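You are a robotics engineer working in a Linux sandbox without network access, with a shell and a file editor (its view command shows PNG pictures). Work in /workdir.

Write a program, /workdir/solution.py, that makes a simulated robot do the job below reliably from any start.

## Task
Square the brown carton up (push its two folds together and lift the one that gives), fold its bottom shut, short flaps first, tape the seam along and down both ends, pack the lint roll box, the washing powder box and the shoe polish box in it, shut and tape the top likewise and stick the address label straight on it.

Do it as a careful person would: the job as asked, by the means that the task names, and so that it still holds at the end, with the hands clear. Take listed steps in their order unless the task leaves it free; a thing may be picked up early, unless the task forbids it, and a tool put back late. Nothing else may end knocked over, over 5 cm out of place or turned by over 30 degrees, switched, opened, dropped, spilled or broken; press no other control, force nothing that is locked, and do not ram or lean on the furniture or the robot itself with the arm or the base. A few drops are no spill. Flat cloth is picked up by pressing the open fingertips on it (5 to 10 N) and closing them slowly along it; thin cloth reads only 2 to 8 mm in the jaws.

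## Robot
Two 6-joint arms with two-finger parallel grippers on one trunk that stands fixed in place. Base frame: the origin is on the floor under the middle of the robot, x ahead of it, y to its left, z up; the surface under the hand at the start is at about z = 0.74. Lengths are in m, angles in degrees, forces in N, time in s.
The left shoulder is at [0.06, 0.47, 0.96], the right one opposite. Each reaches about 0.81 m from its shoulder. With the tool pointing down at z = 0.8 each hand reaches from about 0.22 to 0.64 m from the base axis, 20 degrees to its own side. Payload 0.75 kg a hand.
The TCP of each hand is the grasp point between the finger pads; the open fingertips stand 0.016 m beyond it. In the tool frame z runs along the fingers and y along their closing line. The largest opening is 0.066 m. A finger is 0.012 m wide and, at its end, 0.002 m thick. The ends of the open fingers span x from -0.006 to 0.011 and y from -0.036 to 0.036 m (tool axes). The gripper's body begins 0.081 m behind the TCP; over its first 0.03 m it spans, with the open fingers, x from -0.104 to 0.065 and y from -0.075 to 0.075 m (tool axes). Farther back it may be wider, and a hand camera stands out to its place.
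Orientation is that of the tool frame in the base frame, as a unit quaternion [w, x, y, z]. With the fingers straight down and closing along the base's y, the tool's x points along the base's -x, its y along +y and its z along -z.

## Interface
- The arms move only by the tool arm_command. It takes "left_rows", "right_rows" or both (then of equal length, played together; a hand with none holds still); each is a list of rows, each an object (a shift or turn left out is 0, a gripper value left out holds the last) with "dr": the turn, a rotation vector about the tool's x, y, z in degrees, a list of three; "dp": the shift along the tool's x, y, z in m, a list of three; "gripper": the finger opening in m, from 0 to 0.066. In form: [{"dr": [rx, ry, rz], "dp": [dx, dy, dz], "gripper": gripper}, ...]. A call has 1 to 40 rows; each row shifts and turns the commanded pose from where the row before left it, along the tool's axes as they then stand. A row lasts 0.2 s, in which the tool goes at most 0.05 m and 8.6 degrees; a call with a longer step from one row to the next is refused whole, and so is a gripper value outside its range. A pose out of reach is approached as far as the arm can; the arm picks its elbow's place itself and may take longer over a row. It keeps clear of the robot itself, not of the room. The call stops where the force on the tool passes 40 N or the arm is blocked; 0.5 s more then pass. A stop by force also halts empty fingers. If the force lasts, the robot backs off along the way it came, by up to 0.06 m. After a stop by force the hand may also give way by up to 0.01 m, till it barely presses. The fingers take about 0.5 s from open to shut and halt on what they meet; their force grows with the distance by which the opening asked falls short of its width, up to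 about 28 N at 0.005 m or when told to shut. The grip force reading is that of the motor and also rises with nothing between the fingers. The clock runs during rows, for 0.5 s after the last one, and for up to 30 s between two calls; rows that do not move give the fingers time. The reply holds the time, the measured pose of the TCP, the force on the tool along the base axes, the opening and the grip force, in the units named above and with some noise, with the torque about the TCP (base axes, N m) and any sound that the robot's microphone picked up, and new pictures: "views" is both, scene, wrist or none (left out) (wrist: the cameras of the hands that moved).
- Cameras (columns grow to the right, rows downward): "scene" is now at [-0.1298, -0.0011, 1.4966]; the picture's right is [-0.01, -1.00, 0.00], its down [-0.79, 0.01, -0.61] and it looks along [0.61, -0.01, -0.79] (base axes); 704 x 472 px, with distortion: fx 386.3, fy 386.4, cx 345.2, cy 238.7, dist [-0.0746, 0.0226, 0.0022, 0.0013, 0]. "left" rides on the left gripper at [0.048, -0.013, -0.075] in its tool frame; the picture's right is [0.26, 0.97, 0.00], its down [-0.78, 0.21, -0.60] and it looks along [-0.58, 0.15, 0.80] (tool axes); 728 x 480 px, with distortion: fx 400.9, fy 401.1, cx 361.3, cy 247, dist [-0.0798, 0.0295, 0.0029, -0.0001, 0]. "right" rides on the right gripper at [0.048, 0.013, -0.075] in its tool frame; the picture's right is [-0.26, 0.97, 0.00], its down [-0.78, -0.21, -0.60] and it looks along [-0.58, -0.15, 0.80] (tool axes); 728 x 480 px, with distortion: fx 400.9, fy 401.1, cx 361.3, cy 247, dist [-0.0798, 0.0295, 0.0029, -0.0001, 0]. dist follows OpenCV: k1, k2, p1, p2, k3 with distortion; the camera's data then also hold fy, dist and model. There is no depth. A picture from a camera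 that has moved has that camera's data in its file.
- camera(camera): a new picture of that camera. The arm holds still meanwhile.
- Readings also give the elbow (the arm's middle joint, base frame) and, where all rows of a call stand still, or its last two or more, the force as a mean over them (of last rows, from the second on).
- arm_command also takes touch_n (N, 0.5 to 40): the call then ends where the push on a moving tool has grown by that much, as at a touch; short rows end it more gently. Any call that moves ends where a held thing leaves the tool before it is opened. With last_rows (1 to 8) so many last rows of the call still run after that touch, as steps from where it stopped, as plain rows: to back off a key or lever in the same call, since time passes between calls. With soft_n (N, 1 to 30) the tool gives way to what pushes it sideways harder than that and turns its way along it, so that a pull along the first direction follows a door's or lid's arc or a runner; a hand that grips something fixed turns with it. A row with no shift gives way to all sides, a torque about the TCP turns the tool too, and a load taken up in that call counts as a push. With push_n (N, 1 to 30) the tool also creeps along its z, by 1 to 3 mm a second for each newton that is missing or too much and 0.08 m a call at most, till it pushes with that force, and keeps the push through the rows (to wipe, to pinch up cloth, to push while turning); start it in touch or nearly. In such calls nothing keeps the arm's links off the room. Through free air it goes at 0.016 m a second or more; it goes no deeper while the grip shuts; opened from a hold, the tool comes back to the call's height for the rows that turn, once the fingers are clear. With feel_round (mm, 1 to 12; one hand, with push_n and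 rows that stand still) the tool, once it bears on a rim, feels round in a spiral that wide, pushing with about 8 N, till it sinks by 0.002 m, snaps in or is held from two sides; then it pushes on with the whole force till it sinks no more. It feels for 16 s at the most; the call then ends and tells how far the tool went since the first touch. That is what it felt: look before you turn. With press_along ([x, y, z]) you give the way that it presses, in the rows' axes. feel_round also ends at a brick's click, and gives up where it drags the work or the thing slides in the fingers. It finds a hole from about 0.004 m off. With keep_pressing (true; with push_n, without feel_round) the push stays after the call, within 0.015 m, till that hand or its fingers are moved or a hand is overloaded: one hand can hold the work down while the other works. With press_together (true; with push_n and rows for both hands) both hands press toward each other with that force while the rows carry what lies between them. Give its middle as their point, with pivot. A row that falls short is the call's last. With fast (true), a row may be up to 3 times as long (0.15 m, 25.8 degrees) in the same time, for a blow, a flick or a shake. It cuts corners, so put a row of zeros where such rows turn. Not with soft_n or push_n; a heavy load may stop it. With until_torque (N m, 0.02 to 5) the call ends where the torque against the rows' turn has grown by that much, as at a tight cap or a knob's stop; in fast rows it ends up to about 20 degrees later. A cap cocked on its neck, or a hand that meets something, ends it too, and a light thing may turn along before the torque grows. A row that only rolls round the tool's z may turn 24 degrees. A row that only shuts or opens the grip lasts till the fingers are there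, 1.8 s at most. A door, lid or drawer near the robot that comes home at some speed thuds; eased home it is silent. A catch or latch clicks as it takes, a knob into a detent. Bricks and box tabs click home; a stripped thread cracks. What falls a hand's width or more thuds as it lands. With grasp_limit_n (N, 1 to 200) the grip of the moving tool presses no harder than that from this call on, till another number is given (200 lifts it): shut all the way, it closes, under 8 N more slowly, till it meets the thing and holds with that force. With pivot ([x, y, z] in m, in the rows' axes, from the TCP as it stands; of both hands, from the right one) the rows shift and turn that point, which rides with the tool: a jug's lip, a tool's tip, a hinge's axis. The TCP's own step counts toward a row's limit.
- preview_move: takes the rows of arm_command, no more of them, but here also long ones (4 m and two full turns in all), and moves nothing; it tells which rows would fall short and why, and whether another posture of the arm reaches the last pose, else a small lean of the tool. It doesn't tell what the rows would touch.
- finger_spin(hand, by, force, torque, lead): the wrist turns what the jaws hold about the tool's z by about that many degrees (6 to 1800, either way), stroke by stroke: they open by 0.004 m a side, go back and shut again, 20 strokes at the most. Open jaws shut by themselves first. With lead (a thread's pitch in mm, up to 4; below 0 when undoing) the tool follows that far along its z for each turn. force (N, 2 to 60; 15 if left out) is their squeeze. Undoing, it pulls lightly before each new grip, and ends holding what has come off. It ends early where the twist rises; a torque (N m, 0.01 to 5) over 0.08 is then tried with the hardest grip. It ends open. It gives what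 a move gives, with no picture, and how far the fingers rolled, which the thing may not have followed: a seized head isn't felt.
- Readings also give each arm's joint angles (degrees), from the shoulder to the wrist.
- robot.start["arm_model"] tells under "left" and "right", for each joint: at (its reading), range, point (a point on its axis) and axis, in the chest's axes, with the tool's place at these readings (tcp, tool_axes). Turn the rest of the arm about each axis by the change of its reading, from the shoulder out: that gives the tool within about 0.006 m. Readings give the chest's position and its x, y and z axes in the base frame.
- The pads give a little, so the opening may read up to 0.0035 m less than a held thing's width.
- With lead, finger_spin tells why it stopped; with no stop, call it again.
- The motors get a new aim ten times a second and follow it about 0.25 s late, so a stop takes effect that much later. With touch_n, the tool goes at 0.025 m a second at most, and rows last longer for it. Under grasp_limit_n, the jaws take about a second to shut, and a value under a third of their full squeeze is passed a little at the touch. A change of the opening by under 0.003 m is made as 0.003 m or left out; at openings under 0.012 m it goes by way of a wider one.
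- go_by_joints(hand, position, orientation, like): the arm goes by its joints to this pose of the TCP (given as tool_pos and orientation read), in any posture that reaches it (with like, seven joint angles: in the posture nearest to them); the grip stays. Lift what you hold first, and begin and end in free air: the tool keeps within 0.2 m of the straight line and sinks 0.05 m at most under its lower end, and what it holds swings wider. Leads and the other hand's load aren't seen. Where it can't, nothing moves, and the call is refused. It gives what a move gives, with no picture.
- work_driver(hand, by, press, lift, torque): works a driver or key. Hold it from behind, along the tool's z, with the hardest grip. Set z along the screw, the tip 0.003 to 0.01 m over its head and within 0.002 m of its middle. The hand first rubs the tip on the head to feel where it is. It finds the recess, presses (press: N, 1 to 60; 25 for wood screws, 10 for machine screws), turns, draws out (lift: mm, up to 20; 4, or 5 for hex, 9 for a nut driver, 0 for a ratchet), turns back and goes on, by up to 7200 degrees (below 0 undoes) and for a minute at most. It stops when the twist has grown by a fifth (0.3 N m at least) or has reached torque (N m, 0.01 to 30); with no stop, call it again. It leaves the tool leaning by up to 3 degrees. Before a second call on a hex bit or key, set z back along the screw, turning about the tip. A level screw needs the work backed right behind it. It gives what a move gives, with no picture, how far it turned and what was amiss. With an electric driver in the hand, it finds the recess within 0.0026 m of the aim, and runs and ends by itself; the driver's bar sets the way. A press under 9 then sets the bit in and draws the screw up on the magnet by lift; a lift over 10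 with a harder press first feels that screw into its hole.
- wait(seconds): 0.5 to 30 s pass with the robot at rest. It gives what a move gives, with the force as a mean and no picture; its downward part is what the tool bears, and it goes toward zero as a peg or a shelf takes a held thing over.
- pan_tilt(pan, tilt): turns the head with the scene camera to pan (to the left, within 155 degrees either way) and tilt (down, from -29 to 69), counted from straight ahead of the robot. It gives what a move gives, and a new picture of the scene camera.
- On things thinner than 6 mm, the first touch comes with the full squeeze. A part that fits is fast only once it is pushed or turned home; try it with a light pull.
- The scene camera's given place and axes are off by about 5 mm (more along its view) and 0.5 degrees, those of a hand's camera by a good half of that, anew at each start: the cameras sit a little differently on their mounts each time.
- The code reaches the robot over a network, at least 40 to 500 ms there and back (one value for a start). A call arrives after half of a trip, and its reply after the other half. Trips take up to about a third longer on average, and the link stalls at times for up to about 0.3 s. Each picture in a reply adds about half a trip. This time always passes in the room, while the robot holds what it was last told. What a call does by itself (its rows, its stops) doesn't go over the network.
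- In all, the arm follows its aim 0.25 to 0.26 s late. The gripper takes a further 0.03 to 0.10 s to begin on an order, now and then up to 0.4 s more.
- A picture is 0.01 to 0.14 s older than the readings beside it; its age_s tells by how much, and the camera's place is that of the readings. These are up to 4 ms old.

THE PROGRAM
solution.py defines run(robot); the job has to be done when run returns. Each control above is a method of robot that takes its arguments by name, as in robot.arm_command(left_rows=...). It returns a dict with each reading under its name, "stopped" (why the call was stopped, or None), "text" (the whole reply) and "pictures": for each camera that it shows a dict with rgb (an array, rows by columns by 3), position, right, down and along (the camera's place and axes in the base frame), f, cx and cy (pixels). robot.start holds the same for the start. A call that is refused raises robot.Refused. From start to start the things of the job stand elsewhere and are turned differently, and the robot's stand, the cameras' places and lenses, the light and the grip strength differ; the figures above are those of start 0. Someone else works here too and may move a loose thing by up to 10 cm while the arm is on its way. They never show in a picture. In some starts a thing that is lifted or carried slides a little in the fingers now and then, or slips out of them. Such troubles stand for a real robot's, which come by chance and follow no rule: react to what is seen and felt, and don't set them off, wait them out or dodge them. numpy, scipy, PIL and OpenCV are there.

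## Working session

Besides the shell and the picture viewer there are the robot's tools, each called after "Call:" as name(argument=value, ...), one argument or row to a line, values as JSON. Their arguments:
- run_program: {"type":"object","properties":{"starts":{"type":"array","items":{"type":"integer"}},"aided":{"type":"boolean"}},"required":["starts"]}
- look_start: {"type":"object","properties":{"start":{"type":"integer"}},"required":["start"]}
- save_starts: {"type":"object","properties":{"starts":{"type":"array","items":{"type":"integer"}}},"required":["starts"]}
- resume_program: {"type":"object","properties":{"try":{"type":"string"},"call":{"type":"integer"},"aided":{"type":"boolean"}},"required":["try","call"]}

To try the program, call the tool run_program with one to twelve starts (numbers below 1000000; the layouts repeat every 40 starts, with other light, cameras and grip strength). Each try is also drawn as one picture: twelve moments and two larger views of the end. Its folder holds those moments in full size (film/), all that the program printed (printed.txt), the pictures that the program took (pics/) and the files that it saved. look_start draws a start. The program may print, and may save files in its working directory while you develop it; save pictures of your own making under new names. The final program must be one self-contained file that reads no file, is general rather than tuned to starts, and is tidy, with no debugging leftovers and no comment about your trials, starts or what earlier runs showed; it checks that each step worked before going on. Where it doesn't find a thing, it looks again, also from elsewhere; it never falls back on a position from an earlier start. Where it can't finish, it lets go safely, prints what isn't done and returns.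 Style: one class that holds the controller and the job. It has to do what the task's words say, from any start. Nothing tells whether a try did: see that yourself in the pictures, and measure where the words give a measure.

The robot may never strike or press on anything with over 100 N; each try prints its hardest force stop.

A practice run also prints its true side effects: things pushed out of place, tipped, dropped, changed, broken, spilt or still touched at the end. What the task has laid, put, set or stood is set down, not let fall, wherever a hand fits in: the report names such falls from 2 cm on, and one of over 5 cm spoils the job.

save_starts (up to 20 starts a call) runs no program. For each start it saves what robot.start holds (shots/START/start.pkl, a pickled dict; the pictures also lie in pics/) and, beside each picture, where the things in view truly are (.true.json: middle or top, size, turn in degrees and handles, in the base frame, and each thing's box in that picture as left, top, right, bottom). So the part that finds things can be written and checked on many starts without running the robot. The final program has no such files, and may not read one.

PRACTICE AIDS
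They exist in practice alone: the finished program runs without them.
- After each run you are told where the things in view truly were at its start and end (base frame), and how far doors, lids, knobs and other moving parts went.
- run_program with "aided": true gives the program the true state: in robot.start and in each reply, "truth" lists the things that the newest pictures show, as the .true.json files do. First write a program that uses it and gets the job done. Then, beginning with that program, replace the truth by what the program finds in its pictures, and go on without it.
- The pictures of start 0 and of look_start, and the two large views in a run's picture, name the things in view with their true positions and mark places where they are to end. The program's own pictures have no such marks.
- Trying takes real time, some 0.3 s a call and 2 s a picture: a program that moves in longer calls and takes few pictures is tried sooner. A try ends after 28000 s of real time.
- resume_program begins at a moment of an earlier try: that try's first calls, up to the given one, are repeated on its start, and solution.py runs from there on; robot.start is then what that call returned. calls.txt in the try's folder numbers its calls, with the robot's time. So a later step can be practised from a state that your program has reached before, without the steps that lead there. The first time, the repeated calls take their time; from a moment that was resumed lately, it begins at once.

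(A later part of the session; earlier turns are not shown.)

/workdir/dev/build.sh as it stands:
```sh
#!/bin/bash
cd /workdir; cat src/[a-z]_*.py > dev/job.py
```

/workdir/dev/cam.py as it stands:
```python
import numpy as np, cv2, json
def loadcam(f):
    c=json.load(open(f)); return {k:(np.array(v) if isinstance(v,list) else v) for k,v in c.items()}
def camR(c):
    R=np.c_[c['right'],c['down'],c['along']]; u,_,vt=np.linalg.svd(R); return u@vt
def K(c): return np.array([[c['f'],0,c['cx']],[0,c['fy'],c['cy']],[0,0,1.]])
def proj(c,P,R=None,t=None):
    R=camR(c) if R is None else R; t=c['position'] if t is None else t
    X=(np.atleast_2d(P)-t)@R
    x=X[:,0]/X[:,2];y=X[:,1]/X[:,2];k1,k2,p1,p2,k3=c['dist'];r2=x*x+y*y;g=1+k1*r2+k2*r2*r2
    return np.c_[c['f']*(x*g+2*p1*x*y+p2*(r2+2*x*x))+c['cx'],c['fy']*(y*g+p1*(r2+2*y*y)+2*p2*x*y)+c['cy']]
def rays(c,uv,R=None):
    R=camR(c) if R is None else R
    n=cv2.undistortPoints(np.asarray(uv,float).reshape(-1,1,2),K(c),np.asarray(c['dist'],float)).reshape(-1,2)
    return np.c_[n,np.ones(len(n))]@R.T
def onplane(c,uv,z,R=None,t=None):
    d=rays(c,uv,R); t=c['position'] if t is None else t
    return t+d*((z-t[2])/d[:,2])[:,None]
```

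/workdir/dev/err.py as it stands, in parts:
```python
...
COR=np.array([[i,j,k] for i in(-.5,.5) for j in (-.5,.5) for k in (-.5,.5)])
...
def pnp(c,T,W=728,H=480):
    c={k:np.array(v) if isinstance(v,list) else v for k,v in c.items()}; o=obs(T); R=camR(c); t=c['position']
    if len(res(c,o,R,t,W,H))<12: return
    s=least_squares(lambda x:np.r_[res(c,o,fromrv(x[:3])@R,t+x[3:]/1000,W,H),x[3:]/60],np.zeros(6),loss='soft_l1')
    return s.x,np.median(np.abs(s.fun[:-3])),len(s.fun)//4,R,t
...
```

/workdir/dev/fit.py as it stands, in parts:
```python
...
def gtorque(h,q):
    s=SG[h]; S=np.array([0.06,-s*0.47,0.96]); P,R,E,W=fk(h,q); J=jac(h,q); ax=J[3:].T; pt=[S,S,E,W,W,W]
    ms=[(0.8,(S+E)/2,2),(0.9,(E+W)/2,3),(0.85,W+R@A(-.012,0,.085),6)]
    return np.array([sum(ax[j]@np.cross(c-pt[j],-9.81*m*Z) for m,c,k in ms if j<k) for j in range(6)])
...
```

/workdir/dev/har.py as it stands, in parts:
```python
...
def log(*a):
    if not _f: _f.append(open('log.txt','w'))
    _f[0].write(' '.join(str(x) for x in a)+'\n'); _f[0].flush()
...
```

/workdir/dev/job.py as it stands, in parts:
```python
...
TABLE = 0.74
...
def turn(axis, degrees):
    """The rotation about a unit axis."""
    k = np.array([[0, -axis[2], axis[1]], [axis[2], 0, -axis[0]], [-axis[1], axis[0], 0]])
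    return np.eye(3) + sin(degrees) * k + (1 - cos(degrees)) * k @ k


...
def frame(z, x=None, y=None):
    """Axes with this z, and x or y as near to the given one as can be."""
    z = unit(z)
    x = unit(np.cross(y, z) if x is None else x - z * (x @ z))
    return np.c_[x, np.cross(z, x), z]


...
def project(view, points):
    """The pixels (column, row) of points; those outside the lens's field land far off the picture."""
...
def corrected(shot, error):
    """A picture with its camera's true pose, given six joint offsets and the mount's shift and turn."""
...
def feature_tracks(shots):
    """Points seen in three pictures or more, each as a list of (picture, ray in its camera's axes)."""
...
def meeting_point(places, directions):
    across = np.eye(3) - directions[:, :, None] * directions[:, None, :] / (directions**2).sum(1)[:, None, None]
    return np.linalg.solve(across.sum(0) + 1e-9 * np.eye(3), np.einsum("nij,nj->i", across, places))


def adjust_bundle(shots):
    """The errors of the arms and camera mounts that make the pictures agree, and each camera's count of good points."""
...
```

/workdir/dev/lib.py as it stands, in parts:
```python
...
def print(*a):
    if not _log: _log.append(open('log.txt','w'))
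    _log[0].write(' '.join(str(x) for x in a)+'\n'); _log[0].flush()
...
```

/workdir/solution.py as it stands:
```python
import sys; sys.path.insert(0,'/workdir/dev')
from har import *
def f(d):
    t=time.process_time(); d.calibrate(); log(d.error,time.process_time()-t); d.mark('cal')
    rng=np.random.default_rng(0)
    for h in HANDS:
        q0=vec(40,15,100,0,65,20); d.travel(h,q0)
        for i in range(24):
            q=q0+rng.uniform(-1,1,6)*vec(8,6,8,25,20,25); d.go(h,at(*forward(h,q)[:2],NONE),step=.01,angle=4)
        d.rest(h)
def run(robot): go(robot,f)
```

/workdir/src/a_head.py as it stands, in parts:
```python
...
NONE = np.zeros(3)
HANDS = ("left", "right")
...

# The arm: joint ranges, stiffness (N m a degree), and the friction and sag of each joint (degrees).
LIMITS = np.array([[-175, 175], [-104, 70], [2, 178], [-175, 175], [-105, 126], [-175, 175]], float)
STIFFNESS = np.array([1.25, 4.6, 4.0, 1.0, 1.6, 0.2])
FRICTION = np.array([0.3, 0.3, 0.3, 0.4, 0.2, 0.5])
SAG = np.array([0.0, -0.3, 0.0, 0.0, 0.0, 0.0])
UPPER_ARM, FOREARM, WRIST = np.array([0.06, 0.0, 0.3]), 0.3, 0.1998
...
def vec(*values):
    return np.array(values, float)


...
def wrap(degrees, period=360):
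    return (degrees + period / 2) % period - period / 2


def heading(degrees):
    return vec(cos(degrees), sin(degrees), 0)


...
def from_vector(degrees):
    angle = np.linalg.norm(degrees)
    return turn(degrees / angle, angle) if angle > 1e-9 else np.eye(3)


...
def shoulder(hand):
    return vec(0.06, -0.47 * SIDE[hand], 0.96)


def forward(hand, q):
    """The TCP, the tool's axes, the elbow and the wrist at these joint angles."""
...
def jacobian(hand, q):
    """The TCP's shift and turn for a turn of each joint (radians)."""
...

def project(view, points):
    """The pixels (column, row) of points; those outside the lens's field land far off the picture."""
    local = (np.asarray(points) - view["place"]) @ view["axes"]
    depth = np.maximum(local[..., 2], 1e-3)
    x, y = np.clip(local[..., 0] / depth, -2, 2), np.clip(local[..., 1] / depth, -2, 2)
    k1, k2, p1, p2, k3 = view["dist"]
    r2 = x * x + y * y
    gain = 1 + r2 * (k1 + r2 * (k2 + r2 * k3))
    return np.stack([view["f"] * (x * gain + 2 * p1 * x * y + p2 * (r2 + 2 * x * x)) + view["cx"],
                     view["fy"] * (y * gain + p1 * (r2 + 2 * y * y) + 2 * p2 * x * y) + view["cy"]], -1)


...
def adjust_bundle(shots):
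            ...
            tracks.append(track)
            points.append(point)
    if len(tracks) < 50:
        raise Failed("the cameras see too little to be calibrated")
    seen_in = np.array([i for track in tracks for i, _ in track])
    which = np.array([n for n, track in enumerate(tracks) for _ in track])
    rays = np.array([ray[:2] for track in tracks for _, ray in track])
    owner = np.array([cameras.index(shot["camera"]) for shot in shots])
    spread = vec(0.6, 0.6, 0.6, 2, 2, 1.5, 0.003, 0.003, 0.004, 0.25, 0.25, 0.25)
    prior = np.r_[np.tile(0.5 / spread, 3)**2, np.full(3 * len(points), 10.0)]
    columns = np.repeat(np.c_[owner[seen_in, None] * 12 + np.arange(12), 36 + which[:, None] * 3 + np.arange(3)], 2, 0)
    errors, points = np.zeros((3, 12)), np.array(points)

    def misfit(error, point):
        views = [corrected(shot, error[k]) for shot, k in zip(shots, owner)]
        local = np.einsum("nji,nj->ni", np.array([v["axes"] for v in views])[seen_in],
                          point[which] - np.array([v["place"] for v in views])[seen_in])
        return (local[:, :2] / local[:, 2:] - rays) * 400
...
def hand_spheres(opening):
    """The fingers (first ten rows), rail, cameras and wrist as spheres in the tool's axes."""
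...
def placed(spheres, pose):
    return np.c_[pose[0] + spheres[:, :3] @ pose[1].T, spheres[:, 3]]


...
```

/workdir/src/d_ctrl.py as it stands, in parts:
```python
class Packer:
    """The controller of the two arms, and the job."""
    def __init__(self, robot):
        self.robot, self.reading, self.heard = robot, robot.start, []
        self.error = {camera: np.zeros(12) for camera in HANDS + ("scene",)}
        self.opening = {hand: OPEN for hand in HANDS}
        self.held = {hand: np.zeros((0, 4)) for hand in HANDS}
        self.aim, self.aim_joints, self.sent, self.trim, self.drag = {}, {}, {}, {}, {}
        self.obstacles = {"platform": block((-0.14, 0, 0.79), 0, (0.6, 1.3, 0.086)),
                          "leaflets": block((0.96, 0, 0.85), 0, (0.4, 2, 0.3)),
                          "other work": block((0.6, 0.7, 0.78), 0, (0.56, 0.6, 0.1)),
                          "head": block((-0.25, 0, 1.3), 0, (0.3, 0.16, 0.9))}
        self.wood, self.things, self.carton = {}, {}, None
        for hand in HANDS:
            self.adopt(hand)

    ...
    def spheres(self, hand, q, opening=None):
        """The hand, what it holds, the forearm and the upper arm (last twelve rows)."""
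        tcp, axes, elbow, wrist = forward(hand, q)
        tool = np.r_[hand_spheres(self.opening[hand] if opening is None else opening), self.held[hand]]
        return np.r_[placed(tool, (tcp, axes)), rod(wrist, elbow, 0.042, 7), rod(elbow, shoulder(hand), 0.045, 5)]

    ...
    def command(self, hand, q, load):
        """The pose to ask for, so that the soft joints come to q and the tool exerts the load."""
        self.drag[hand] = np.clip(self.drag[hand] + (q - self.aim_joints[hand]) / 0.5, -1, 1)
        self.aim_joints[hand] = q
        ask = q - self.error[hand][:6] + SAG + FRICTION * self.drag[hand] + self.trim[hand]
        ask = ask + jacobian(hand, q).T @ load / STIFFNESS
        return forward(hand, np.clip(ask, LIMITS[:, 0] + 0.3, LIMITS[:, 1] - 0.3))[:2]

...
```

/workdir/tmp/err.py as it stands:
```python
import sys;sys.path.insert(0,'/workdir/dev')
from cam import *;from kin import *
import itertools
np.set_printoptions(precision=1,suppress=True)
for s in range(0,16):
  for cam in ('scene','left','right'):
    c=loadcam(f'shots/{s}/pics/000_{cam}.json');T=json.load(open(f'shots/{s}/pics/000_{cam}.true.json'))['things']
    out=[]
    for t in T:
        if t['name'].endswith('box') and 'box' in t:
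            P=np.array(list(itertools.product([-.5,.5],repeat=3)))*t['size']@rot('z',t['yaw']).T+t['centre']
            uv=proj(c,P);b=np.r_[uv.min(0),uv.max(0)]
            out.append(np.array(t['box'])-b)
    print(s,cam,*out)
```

```bash
cd /workdir; python3 - <<'E'
import sys; sys.path.insert(0,'dev')
from fit import gtorque
import pickle,numpy as np,job
np.set_printoptions(precision=2,suppress=True,linewidth=200)
for r in ('072_start0','072_start8'):
    L=pickle.load(open(f'runs/{r}/lags.pkl','rb'))
    for h in job.HANDS:
        E=[e for e in L if e[0]==h]; 
        k=[i for i,e in enumerate(E) if np.all(np.abs(e[1]-[40,15,100,0,65,20])<=[9,7,9,26,21,26])][-23:]; E=[E[i] for i in k]
        lag=np.array([e[2] for e in E]); dr=np.array([e[3] for e in E]); G=np.array([gtorque(h,e[1]) for e in E]); o=[]
        for j in range(6):
            A=np.c_[dr[:,j],np.ones(len(E)),G[:,j]]; x=np.linalg.solve(A.T@A+np.diag([0,0,1e3 if j<3 else .02]),A.T@lag[:,j]); o.append('%5.2f %5.2f %5.2f (%.2f)'%(*x,(lag[:,j]-A@x).std()))
        print(r[-1],h[0],len(E),' | '.join(o), G.mean(0))
E
cat > dev/kept.py <<'E'
import sys,pickle; sys.path.insert(0,'/workdir/dev')
from job import *
import job
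np.set_printoptions(precision=3,suppress=True,linewidth=200)
def load(run):
    K=pickle.load(open(f'/workdir/runs/{run}/kept.pkl','rb'))
    return [(n,{**v,'rgb':cv2.imdecode(v['rgb'],1)},t,e,pickle.loads(s)) for n,v,t,e,s in K]
def topview(v,z,c=(.45,0),ext=(.3,.55),res=.001):
    P=np.stack(np.meshgrid(c[0]-np.arange(-ext[0],ext[0],res),c[1]-np.arange(-ext[1],ext[1],res),[z],indexing='ij'),-1)[:,:,0]
    u=project(v,P).astype(np.float32); return cv2.remap(v['rgb'],u[...,0],u[...,1],cv2.INTER_CUBIC)
E
python3 - <<'E'
import sys; sys.path.insert(0,'/workdir/dev')
from kept import *
import json
from err import COR
for r,n in (('072_start0',0),('072_start8',8)):
    K=load(r); shots=[k[1] for k in K]; err,c=adjust_bundle(shots); print(c,err['scene'][6:])
    V=[corrected(s,err[s['camera']]) for s in shots]; T=feature_tracks(shots)
    P=np.array([meeting_point(np.array([V[i]['place'] for i,_ in t]),np.array([V[i]['axes']@ray for i,ray in t])) for t in T])
    e=np.array([max(np.abs(((p-V[i]['place'])@V[i]['axes'])[:2]/((p-V[i]['place'])@V[i]['axes'])[2]-ray[:2]).max() for i,ray in t)*400 for p,t in zip(P,T)])
    P=P[(e<1)&(P[:,0]<.68)]; print(np.histogram(P[:,2],np.arange(.73,.825,.002))[0])
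    lab=[t for t in json.load(open(f'/workdir/shots/{n}/pics/000_scene.true.json'))['things']]
    s=pickle.load(open(f'/workdir/shots/{n}/start.pkl','rb'))['pictures']['scene']
    v=corrected({**s,'camera':'scene','place':np.array(s['position']),'axes':frame(np.array(s['along']),x=np.array(s['right']))},err['scene'])
    for t in lab:
        if 'box' in t and 'carton' not in t['name']:
            u=project(v,np.array(t['centre'])+(COR*t['size'])@turn(Z,t['yaw']).T); print(t['name'],(np.r_[u.min(0),u.max(0)]-t['box']).round(1),end=' ')
    print()
E
```

```text
0 l 23 -0.22  0.11  0.00 (0.08) |  0.39 -0.67 -0.00 (0.19) |  0.15 -0.35  0.00 (0.21) | -0.19  0.07 -0.94 (0.10) |  0.14 -0.09 -0.28 (0.19) | -0.30  0.06 -0.36 (0.18) [ 0.    6.39  3.45  0.02  0.02 -0.  ]
0 r 23 -0.09  0.00  0.00 (0.08) |  0.34 -0.49 -0.00 (0.17) |  0.03 -0.48 -0.00 (0.21) | -0.16  0.01 -0.52 (0.12) |  0.01 -0.05 -0.53 (0.23) | -0.34  0.07 -1.07 (0.17) [ 0.    6.39  3.47 -0.    0.05  0.  ]
8 l 23 -0.15  0.02  0.00 (0.09) |  0.38 -0.49 -0.00 (0.17) |  0.08 -0.30  0.00 (0.18) | -0.25  0.08 -1.19 (0.13) | -0.05 -0.10 -0.69 (0.16) | -0.27  0.01 -1.08 (0.17) [ 0.    6.39  3.45  0.02  0.02 -0.  ]
8 r 23 -0.15 -0.10  0.00 (0.11) |  0.39 -0.52 -0.00 (0.14) |  0.23 -0.45 -0.00 (0.14) | -0.29  0.02 -1.14 (0.14) |  0.04 -0.05 -0.27 (0.15) | -0.34 -0.15 -2.12 (0.22) [ 0.    6.39  3.47 -0.    0.05  0.  ]
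[885 479 291] [-0.0043  0.0059 -0.0025  0.3027 -0.6069  0.262 ]
[ 0  1  1  1  4  2  3  5  0  1  4  1  2  4  2  3  6  1  2  4  4  3  7  6  7  9  6 10  5 22  2  2  0  0  0  0  0  0  0  0  0  0  6 16  5  0  0]
lint roll box [-0.3 -1.   0.4  0.3] washing powder box [ 0.6 -0.2 -0.5  0.7] shoe polish box [-0.3 -0.2  0.2  0.7] address label [ 0.6  0.1  0.7 -0.8] label feeder [-0.7 -1.2  0.7  2.2] red tape gun [-12.2  -0.1  18.1   7.3] 
[920 550 231] [ 0.004  -0.0063  0.0103 -0.1509  0.2415  0.4377]
[ 0  0  3  3  2  3  4  0  2  5  1  1  1  0  1  1  2  3  3  4  5  5  4 13 16  7  3 12 10  0  0  0  0  0  0  0  0  0  0  0  4 10 24  1  0  0  0]
lint roll box [-1.9 -2.6 -1.3 -0.4] washing powder box [-1.3 -1.4 -1.3 -0.1] shoe polish box [-1.9 -1.4 -2.  -0.4] address label [-1.3  0.7 -1.8  0.7] label feeder [-1.9 -2.  -0.7  3.5] red tape gun [-8.5 -3.9 14.7  0.7] 
```

```bash
cd /workdir; python3 - <<'E'
import re
s=open('src/a_head.py').read()
s=s.replace("""# The arm: joint ranges, stiffness (N m a degree), and the friction and sag of each joint (degrees).""","""# The joints: range, stiffness (N m a degree), lag by friction (degrees) and sag under the arm's weight (degrees a N m).""")
s=s.replace("FRICTION = np.array([0.3, 0.3, 0.3, 0.4, 0.2, 0.5])","FRICTION = np.array([0.15, 0.66, 0.42, 0.18, 0.24, 0.19])")
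s=s.replace("SAG = np.array([0.0, -0.3, 0.0, 0.0, 0.0, 0.0])","SAG = np.array([0.0, 0.13, 0.115, 0.95, 0.45, 1.0])")
s=s.replace('''def project(view, points):''','''def own_weight(hand, q):
    """The torque with which each joint holds the arm up."""
    tcp, axes, elbow, wrist = forward(hand, q)
    torque = np.zeros(6)
    for weight, centre, joints in ((7.8, (shoulder(hand) + elbow) / 2, 2), (8.8, (elbow + wrist) / 2, 3),
                                   (8.3, wrist + axes @ vec(-0.012, 0, 0.085), 6)):
        torque[:joints] += (jacobian(hand, q).T @ np.r_[weight * Z, np.cross(centre - tcp, weight * Z)])[:joints]
    return torque


def project(view, points):''')
s=s.replace("""    spread = vec(0.6, 0.6, 0.6, 2, 2, 1.5, 0.003, 0.003, 0.004, 0.25, 0.25, 0.25)
    prior = np.r_[np.tile(0.5 / spread, 3)**2, np.full(3 * len(points), 10.0)]""","""    spread = np.outer((1, 1, 2), (0.6, 0.4, 0.4, 2, 2, 1.5, 0.0025, 0.0025, 0.0035, 0.2, 0.2, 0.2))
    prior = np.r_[(0.7 / spread.ravel())**2, np.full(3 * len(points), 10.0)]""")
open('src/a_head.py','w').write(s)
s=open('src/d_ctrl.py').read()
s=s.replace("""        ask = q - self.error[hand][:6] + SAG + FRICTION * self.drag[hand] + self.trim[hand]
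        ask = ask + jacobian(hand, q).T @ load / STIFFNESS
""","""        weight, centre = self.payload[hand]
        load = load + np.r_[weight * Z, np.cross(forward(hand, q)[1] @ centre, weight * Z)]
        ask = (q - self.error[hand][:6] + SAG * own_weight(hand, q) + FRICTION * self.drag[hand] + self.trim[hand]
               + jacobian(hand, q).T @ load / STIFFNESS)
""")
s=s.replace("""        self.aim, self.aim_joints,""","""        self.payload = {hand: (0.0, NONE) for hand in HANDS}
        self.aim, self.aim_joints,""")
open('src/d_ctrl.py','w').write(s)
E
dev/build.sh; python3 - <<'E'
import sys; sys.path.insert(0,'/workdir/dev')
from kept import *
K=load('072_start8'); err,c=adjust_bundle([k[1] for k in K]); print(err['left'][:3],err['right'][:3])
V=[corrected(k[1],err[k[1]['camera']]) for k in K]
ims=[topview(V[i],.745,res=.0018) for i in (2,4,7,10,12,18)]
cv2.imwrite('tmp/m.png',np.vstack([np.hstack(ims[:3]),np.hstack(ims[3:])])[...,::-1])
E
```

```text
[-0.094  0.374 -0.375] [-0.776 -0.059  0.235]
```

View /workdir/tmp/m.png

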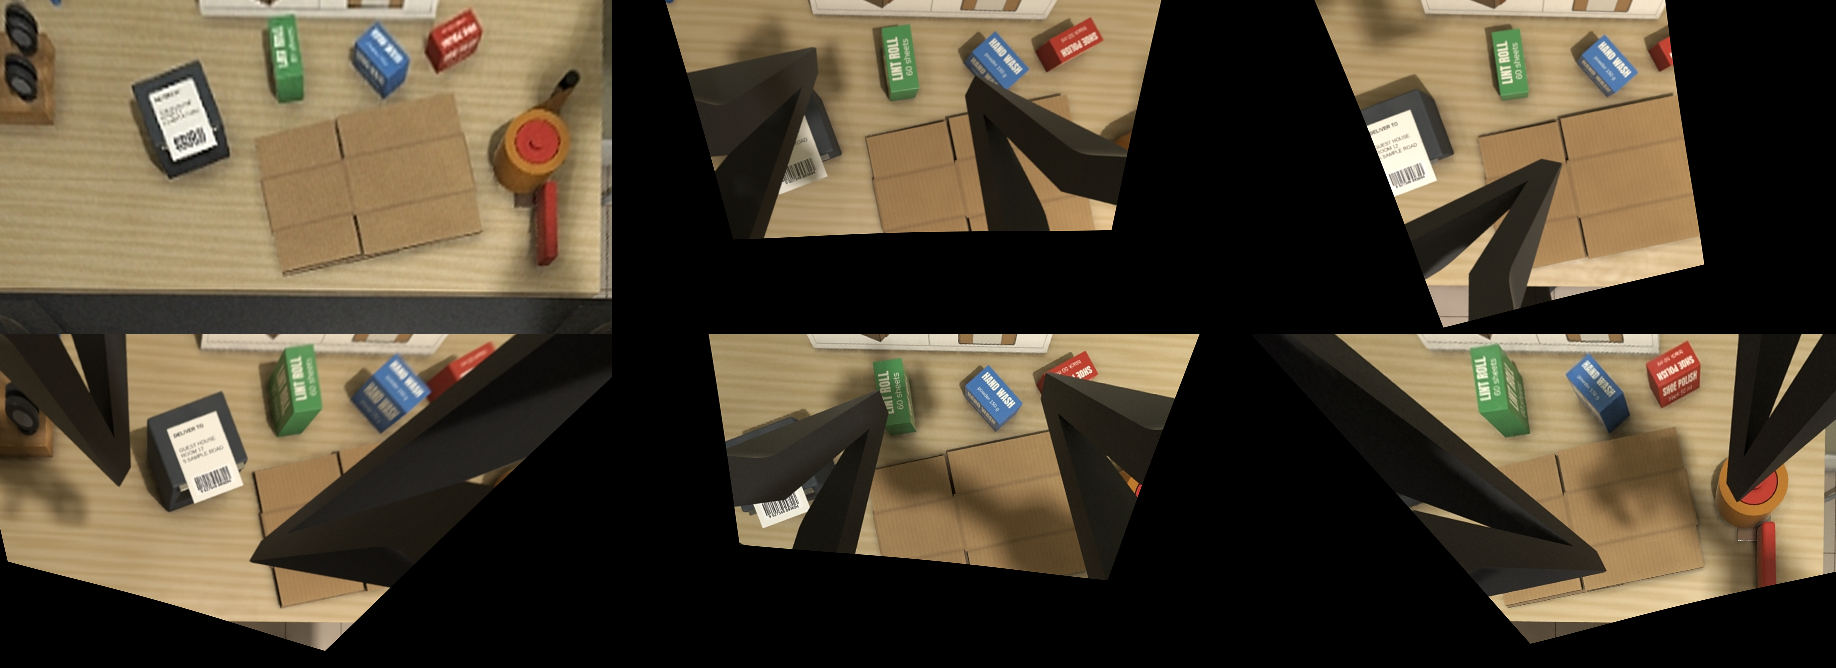

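```bash
cd /workdir; cat >> dev/kept.py <<'E'
import json
from err import pnp
def startview(n,true=True):
    s=pickle.load(open(f'/workdir/shots/{n}/start.pkl','rb')); p=s['pictures']['scene']; T=json.load(open(f'/workdir/shots/{n}/pics/000_scene.true.json'))['things']
    v={**p,'camera':'scene','place':np.array(p['position']),'axes':frame(np.array(p['along']),x=np.array(p['right']))}
    if true:
        r=pnp({k:x for k,x in p.items() if k!='rgb'},[t for t in T if t['name'].endswith(('box','label','block'))],704,472)
        if r: v['axes']=from_vector(r[0][:3])@v['axes']; v['place']=v['place']+r[0][3:]/1000
    class R: start=s
    k=Packer(R); v['arms']=[k.spheres(h,k.joints(h)) for h in HANDS]
    return v,{t['name']:t for t in T}
E
python3 - <<'E'
import sys; sys.path.insert(0,'/workdir/dev')
from kept import *
def chroma(rgb):
    l=np.log(rgb.astype(np.float32)+6); return np.stack([l[...,0]-l[...,1],l[...,1]-l[...,2],l.mean(-1)],-1)
S={}; edges=[]
for n in range(40):
    v,T=startview(n); C=chroma(cv2.GaussianBlur(v['rgb'],(0,0),.7))
    def samp(P):
        u=project(v,P).round().astype(int); u=u[(u[:,0]>=0)&(u[:,0]<704)&(u[:,1]>=0)&(u[:,1]<472)]; return C[u[:,1],u[:,0]]
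    g=np.random.default_rng(0).random((3000,3))
    w=samp(g*[.45,.9,0]+[.24,-.5,.74]); w=w[w[:,2]>np.percentile(w[:,2],55)]; w=np.median(w,0); S.setdefault('wood',[]).append(w)
    def add(k,c,yaw,size):
        x=samp(np.array(c)+((g[:300]-.5)*size)@turn(Z,yaw).T)-w
        x=x[x[:,2]>-1.0] if k!='feeder' else x
        if len(x)>100: S.setdefault(k,[]).append(np.median(x,0))
    for k in ('lint roll box','washing powder box','shoe polish box','address label'):
        if k in T: t=T[k]; add(k,np.array(t['centre'])+Z*t['size'][2]/2,t['yaw'],vec(*t['size'][:2],0)*.9)
    if 'label feeder' in T: t=T['label feeder']; add('feeder',np.array(t['centre'])+Z*.037+heading(t['yaw'])*.05,t['yaw'],vec(.01,.08,0))
    t=T['brown carton inside']; c=vec(*t['top'][:2],.75)+turn(Z,t['yaw'])@vec(.075,.045,0); add('carton',c,t['yaw'],vec(.33,.2,0))
    if 'red tape gun' in T:
        t=T['red tape gun']; M=turn(Z,t['yaw']); c=np.array(t['centre'])
        add('handle',c+M@vec(-.1,-.017,.011),t['yaw'],vec(.08,.01,0)); add('hub',c+M@vec(.029,.01,.027),t['yaw'],vec(.03,.03,0)); add('roll',c+M@vec(-.018,.02,.012),t['yaw'],vec(.002,.02,.01))
    e=samp(np.c_[np.arange(.16,.3,.004),np.full(35,.25),np.full(35,.74)]); 
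for k,x in S.items(): x=np.array(x); print(k,len(x),np.percentile(x,[0,10,50,90,100],axis=0).T.round(2).tolist())
E
```

```text
wood 40 [[-0.05, 0.09, 0.13, 0.17, 0.25], [0.21, 0.24, 0.29, 0.34, 0.37], [4.85, 4.92, 5.05, 5.12, 5.19]]
lint roll box 40 [[-0.49, -0.47, -0.43, -0.37, -0.31], [-0.02, 0.05, 0.1, 0.15, 0.17], [-0.7, -0.54, -0.26, -0.17, -0.12]]
washing powder box 40 [[-0.48, -0.42, -0.37, -0.31, -0.17], [-0.59, -0.57, -0.51, -0.43, -0.3], [-0.75, -0.59, -0.35, -0.15, -0.13]]
shoe polish box 40 [[0.3, 0.4, 0.54, 0.59, 0.63], [-0.16, -0.12, -0.09, -0.05, -0.04], [-0.71, -0.64, -0.39, -0.3, -0.21]]
address label 40 [[-0.13, -0.11, -0.1, -0.09, -0.08], [-0.24, -0.22, -0.21, -0.16, -0.1], [-0.21, -0.03, 0.24, 0.36, 0.4]]
feeder 38 [[-0.18, -0.17, -0.16, -0.13, -0.08], [-0.31, -0.3, -0.28, -0.22, -0.15], [-1.39, -1.2, -0.81, -0.77, -0.74]]
carton 40 [[0.08, 0.08, 0.09, 0.1, 0.1], [0.07, 0.08, 0.09, 0.1, 0.1], [-0.26, -0.24, -0.2, -0.18, -0.16]]
handle 31 [[0.0, 0.72, 0.83, 0.88, 0.89], [-0.1, -0.08, -0.06, -0.02, -0.0], [-0.98, -0.94, -0.64, -0.49, 0.13]]
hub 32 [[0.7, 0.8, 0.91, 0.93, 0.95], [-0.08, -0.08, -0.06, -0.05, -0.03], [-0.96, -0.81, -0.61, -0.54, -0.5]]
roll 20 [[0.26, 0.29, 0.31, 0.33, 0.34], [0.33, 0.39, 0.54, 0.62, 0.64], [-0.97, -0.92, -0.8, -0.65, -0.38]]
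```

```bash
cd /workdir; cat > src/b_see.py <<'E'


def log_colour(rgb):
    """Log ratios of red to green and green to blue, and the log brightness."""
    level = np.log(cv2.GaussianBlur(rgb.astype(np.float32), (0, 0), 0.6) + 6)
    return np.stack([level[..., 0] - level[..., 1], level[..., 1] - level[..., 2], level.mean(-1)], -1)


def sample(image, pixels):
    flat = np.asarray(pixels, np.float32).reshape(len(pixels), -1, 2)
    values = cv2.remap(image, flat[..., 0], flat[..., 1], cv2.INTER_LINEAR, borderMode=cv2.BORDER_REPLICATE)
    return values.reshape(pixels.shape[:-1] + image.shape[2:])


def in_sight(view, points, faces=()):
    """Which points lie in the picture with neither an arm nor one of the faces before them."""
    pixels, rays = project(view, points), points - view["place"]
    seen = (pixels > 3).all(1) & (pixels < np.array(view["rgb"].shape[1::-1]) - 4).all(1)
    length = np.linalg.norm(rays, axis=1)
    rays = rays / length[:, None]
    spheres = np.concatenate(view["arms"])
    spheres = spheres[np.linalg.norm(spheres[:, :3] - view["place"], axis=1) > spheres[:, 3] + 0.012]
    centres = spheres[:, :3] - view["place"]
    along = rays @ centres.T
    seen &= ~(((centres**2).sum(1) - along**2 < spheres[:, 3]**2) & (along > 0) & (along < length[:, None])).any(1)
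    for face in faces:
        normal = np.cross(face[1] - face[0], face[2] - face[1])
        reach = ((face[0] - view["place"]) @ normal) / (rays @ normal + 1e-15)
        hits = view["place"] + rays * reach[:, None]
        inward = np.cross(normal, np.roll(face, -1, 0) - face)
        seen &= ~((hits @ inward.T > (inward * face).sum(1)).all(1) & (reach > 0) & (reach < length - 0.004))
    return seen


def wood_colour(views):
    """The table's colour in one camera's pictures, against which all other colours are judged."""
    points = np.random.default_rng(0).random((3000, 3)) * (0.45, 0.9, 0) + (0.24, -0.5, TABLE)
    colours = np.concatenate([sample(log_colour(v["rgb"]), project(v, points))[in_sight(v, points)] for v in views])
    return np.median(colours[colours[:, 2] > np.percentile(colours[:, 2], 55)], 0)


def likeness(view, colour):
    """How much each pixel has a colour, from 0 to 1."""
    a, b, light = np.moveaxis(view["colour"], -1, 0)
    ramps = {"card": lambda: ((a + b - 0.06) / 0.08, (0.35 - a + b) / 0.1),
             "green": lambda: ((-a - 0.14) / 0.12, (b + 0.2) / 0.1),
             "blue": lambda: ((-a - b - 0.5) / 0.15, (-b - 0.25) / 0.1),
             "red": lambda: ((a - 0.2) / 0.15, (a - b - 0.25) / 0.15),
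             "orange": lambda: ((b - 0.2) / 0.12, (a - 0.1) / 0.1),
             "gun": lambda: ((a - 0.17) / 0.1, (a + b - 0.3) / 0.15),
             "white": lambda: ((-a - b - 0.12) / 0.1, (light + 0.6) / 0.25, (a + 0.3) / 0.1, (b + 0.42) / 0.1),
             "dark": lambda: ((-light - 0.5) / 0.25, (-a - b - 0.15) / 0.12)}[colour]()
    return np.clip(np.min(ramps, 0), 0, 1).astype(np.float32)


def outline(view, faces):
    mask = np.zeros(view["rgb"].shape[:2], np.uint8)
    for face in faces:
        ring = np.linspace(face, np.roll(face, -1, 0), 3, endpoint=False, axis=1).reshape(-1, 3)
        cv2.fillPoly(mask, [np.round(project(view, ring) * 16).astype(np.int32)], 1, shift=4)
    return mask.astype(np.float32)


def rims(faces):
    return np.concatenate([np.stack([face, np.roll(face, -1, 0)], 1) for face in faces])


def fit(views, model, guess, spread, colour, screens=(), scales=(1, 0.5, 0.2, 0.08)):
    """The parameters at which a model's edges lie best on those in the pictures, and how well they do (0 to 1).

    The model gives the faces and the edges of the thing; screens are faces that may hide it."""
    guess, spread, random = np.array(guess, float), np.array(spread, float), np.random.default_rng(0)
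    best, maps, quality = guess, [likeness(view, colour) for view in views], 0.0
    counts = np.ceil(np.linalg.norm(np.diff(model(guess)[1], axis=1)[:, 0], axis=1) / 0.008).astype(int)
    edge = np.repeat(np.arange(len(counts)), counts)
    share = np.concatenate([(np.arange(n) + 0.5) / n for n in counts])[:, None]

    def points(edges):
        return edges[edge, 0] * (1 - share) + edges[edge, 1] * share

    for scale in scales:
        faces, edges = model(best)
        here, moved = points(edges), [points(model(best + 0.01 * s)[1]) for s in np.diag(spread)]
        profiles, slopes, offsets = [], [], np.arange(-40, 40.1, 0.5)
        for view, like in zip(views, maps):
            pixels = project(view, here)
            tangent = project(view, here + 0.01 * (edges[edge, 1] - edges[edge, 0])) - pixels
            tangent /= np.linalg.norm(tangent, axis=1, keepdims=True) + 1e-9
            seen = in_sight(view, here, list(faces) + list(screens))
            if not seen.any():
                continue
            pixels, tangent = pixels[seen], tangent[seen]
            normal = tangent[:, ::-1] * (1, -1)
            line = pixels[:, None] + offsets[:, None] * normal[:, None]
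            shade = sum(sample(view["colour"], line + k * tangent[:, None]) for k in (-1.2, 0, 1.2)) * vec(0.6, 0.6, 0.33)
            jump = np.linalg.norm(np.roll(shade, -2, 1) - np.roll(shade, 2, 1), axis=2)
            mask, has = outline(view, faces), sample(like, line)
            side = sample(mask, pixels + 3 * normal) - sample(mask, pixels - 3 * normal)
            border = sum(np.roll(has, -k, 1) - np.roll(has, k, 1) for k in (1, 2, 4, 6)) / 4
            profiles.append(0.6 * jump / (jump + 0.15) + 0.6 * side[:, None] * border)
            slopes.append(np.stack([((project(view, m[seen]) - pixels) * normal).sum(1) * 100 for m in moved], 1))
        if not profiles:
            return best, 0.0
        profiles, slopes = np.concatenate(profiles).astype(np.float32), np.concatenate(slopes)
        profiles -= np.median(profiles[:, 50:-50], axis=1, keepdims=True)
        profiles[:, :8] = profiles[:, -8:] = 0
        blur = np.clip(0.25 * scale * np.median(np.linalg.norm(slopes, axis=1)), 0.4, 4)
        smooth = cv2.GaussianBlur(profiles, (0, 1), 2 * blur)

        def scores(changes):
            where = np.clip(80 + 2 * changes @ slopes.T, 0, 159.9)
            low, rows = where.astype(int), np.arange(len(slopes))
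            value = smooth[rows, low] + (smooth[rows, low + 1] - smooth[rows, low]) * (where - low)
            return value.mean(1) - 0.001 * (((best - guess) / spread + changes)**2).sum(1)

        change = np.zeros(len(guess))
        for reach in (1, 0.5):
            tries = np.r_[[change], change + random.uniform(-1, 1, (700, len(guess))) * scale * reach]
            change = tries[scores(tries).argmax()]
        for reach, axis in itertools.product((1, 0.3, 0.1), np.eye(len(guess))):
            tries = change + np.linspace(-1, 1, 21)[:, None] * axis * scale * reach
            change = tries[scores(tries).argmax()]
        best, quality = best + change * spread, scores(change[None])[0] * min(1, len(slopes) / (0.25 * len(edge)))
    return best, quality


def patches(view, colour, z):
    """The middle, area and corner points of each patch of a colour over the table, taken to lie at height z."""
    grid = np.stack(np.meshgrid(np.arange(0.12, 0.78, 0.002), np.arange(-0.66, 0.46, 0.002), [z], indexing="ij"), -1)[:, :, 0]
    pixels = project(view, grid)
    inside = (pixels > 0).all(-1) & (pixels < view["rgb"].shape[1::-1]).all(-1)
    mask = ((sample(likeness(view, colour), pixels) > 0.5) & inside).astype(np.uint8)
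    mask = cv2.morphologyEx(cv2.morphologyEx(mask, cv2.MORPH_CLOSE, np.ones((5, 5))), cv2.MORPH_OPEN, np.ones((4, 4)))
    count, labels = cv2.connectedComponents(mask)
    found = [grid[labels == k][:, :2] for k in range(1, count)]
    return sorted(((p.mean(0), len(p) * 4e-6, p) for p in found), key=lambda patch: -patch[1])


def long_side(points):
    """The middle of the least rectangle round points, and the heading of its long side."""
    centre, (a, b), angle = cv2.minAreaRect(points.astype(np.float32) * 1000)
    return centre[0] / 1000, centre[1] / 1000, wrap(angle + 90 * (b > a), 180)


def quad(centre, u, v):
    return np.array([centre - u - v, centre + u - v, centre + u + v, centre - u + v])


def cuboid(centre, axes, half):
    h = axes.T * np.array(half)[:, None]
    return [quad(centre + s * h[k], h[k - 1], h[k - 2]) for k in range(3) for s in (-1, 1)]


def disc(centre, axes, radius, count=16):
    return centre + radius * np.array([heading(a) for a in np.arange(count) * 360 / count]) @ axes.T
E
dev/build.sh; python3 - <<'E'
import sys; sys.path.insert(0,'/workdir/dev')
from kept import *
import glob
ims=[cv2.imread(f) for f in sorted(glob.glob('runs/023_start0/pics/*_right.png'))[1:4]]
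K=load('072_start0'); ims+=[K[i][1]['rgb'][...,::-1] for i in (5,9,10)]
cv2.imwrite('tmp/m.png',cv2.resize(np.vstack([np.hstack(ims[:3]),np.hstack(ims[3:])]),None,fx=.8,fy=.8,interpolation=cv2.INTER_AREA))
E
grep -n "'right'" runs/023_start0/solution.py | head -5; ls runs/023_start0
```

```text
8:    d.go(left=(A(0.35,0.4,1.05),DOWN),right=(Hd+M@A(0.12,0,0.16),R),gr=0.066); d.look('right')
9:    d.go(right=(Hd+M@A(0.17,0,0.10),R)); d.look('right')
10:    d.go(right=(Hd+M@A(0.0,0,0.10),R)); d.look('right')
11:    d.go(right=(Hd+M@A(0.0,0,0.0),R),v=0.015); d.look('right')
12:    d.go(gr=0.0,hold=3); d.look('right')
calls.txt
film
film.png
log.txt
pics
printed.txt
rec.pkl
solution.py
state.pkl
```

View /workdir/tmp/m.png

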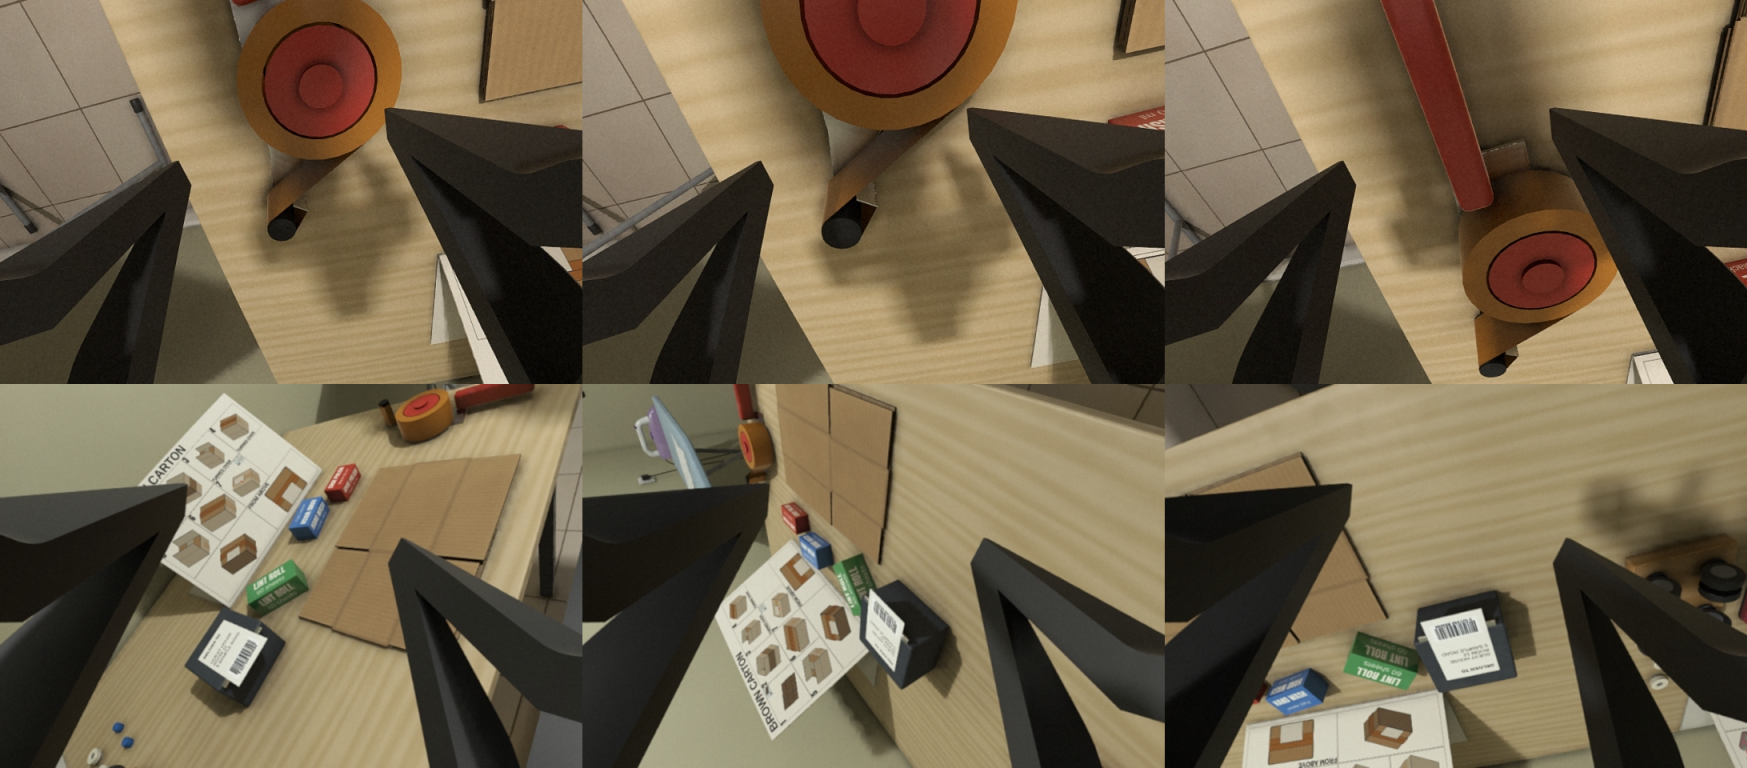

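```bash
cd /workdir; cat >> dev/kept.py <<'E'
def draw(v,edges,col=(0,255,255),crop=True,zoom=2,faces=(),pad=25):
    u=project(v,edges); H,W=v['rgb'].shape[:2]
    x0,y0=np.maximum(u.min((0,1))-pad,0).astype(int); x1,y1=np.minimum(u.max((0,1))+pad,(W,H)).astype(int)
    im=cv2.resize(v['rgb'][y0:y1,x0:x1],None,fx=zoom,fy=zoom,interpolation=cv2.INTER_CUBIC)
    P=np.concatenate([np.linspace(a,b,int(np.linalg.norm(a-b)/.005)+1) for a,b in edges]); P=P[in_sight(v,P,faces)]
    for p in (project(v,P)-(x0,y0)+.5)*zoom-.5: cv2.circle(im,tuple(np.round(p).astype(int).tolist()),1 if zoom>2.5 else 0,col,-1)
    return im
def sheet(ims,cols,f='/workdir/tmp/m.png',h=None):
    if h: ims=[cv2.resize(i,None,fx=min(h/i.shape[0],1.5*h/i.shape[1]),fy=min(h/i.shape[0],1.5*h/i.shape[1]),interpolation=cv2.INTER_AREA) for i in ims]
    H=max(i.shape[0] for i in ims); W=max(i.shape[1] for i in ims); o=np.zeros((H*-(-len(ims)//cols),W*cols,3),np.uint8)
    for k,i in enumerate(ims): o[k//cols*H:k//cols*H+i.shape[0],k%cols*W:k%cols*W+i.shape[1]]=i
    cv2.imwrite(f,o[...,::-1])
E
python3 - <<'E'
import sys; sys.path.insert(0,'/workdir/dev')
from kept import *
import glob
K=load('072_start0'); err,_=adjust_bundle([k[1] for k in K]); pickle.dump(err,open('tmp/err0.pkl','wb'))
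V=[corrected(k[1],err[k[1]['camera']]) for k in K]; wood={c:wood_colour([v for v in V if v['camera']==c]) for c in err}; print(wood)
W=[V[i] for i in (1,2,5,9,16,18)]
rec=[r for r in pickle.load(open('runs/023_start0/rec.pkl','rb'))]
fs=sorted(glob.glob('runs/023_start0/pics/*_right.png'))[1:4]; ks=[i for i,r in enumerate(rec) if r[3]==['right']][:3]
for f,k in zip(fs,ks):
    c=json.load(open(f[:-4]+'.json')); r=[x[2] for x in rec[:k+1] if 'right_joint angles' in x[2]][-1]; q=np.delete(r['right_joint angles'],2)
    v={**c,'camera':'right','q':q,'place':np.array(c['position']),'axes':frame(np.array(c['along']),x=np.array(c['right'])),'rgb':cv2.imread(f)[...,::-1].copy(),'arms':[placed(hand_spheres(.066),forward('right',q+err['right'][:6]))]}
    W.append(corrected(v,err['right']))
for v in W: v['colour']=log_colour(v['rgb'])-wood[v['camera']].astype(np.float32)
C=vec(.444,-.403,.769); M=turn(Z,5)
def model(p):
    rx,ry,r,zt,zb,hub,hy,hw,x0,x1,ht,hb,ox,oy,oz,hyaw=p
    top,bot=disc(vec(rx,ry,zt),np.eye(3),r,24),disc(vec(rx,ry,zb),np.eye(3),r,24)
    han=cuboid(vec((x0+x1)/2,hy,(ht+hb)/2),turn(Z,hyaw),((x1-x0)/2,hw,(ht-hb)/2))
    F=[top,bot]+[np.array([top[i-1],top[i],bot[i],bot[i-1]]) for i in range(24)]+han
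    E=rims([top,bot,disc(vec(rx,ry,zt),np.eye(3),hub),disc(vec(ox,oy,oz),np.eye(3),.012,10)]+han)
    return [C+f@M.T for f in F],C+E@M.T
p,q=fit(W,model,[.029,.01,.052,.024,-.024,.036,-.017,.0125,-.154,-.034,.015,-.015,.1415,-.0505,.025,0],[.004]*15+[2],'gun'); print((p*1000).round(1),q)
F,E=model(p); sheet([draw(W[i],E,faces=F,zoom=z) for i,z in ((1,3),(2,3),(5,2),(6,1),(7,1),(8,1))],3,h=400)
E
```

```text
{'left': array([0.0957, 0.2715, 5.0222], dtype=float32), 'right': array([0.1359, 0.295 , 5.0177], dtype=float32), 'scene': array([0.1451, 0.3052, 4.9867], dtype=float32)}
[  33.5   12.5   53.6   28.6  -18.7   37.3  -14.1   10.1 -154.6  -26.5   18.    -8.   141.4  -48.3   26.2 -258.1] 0.39797275716665476
```

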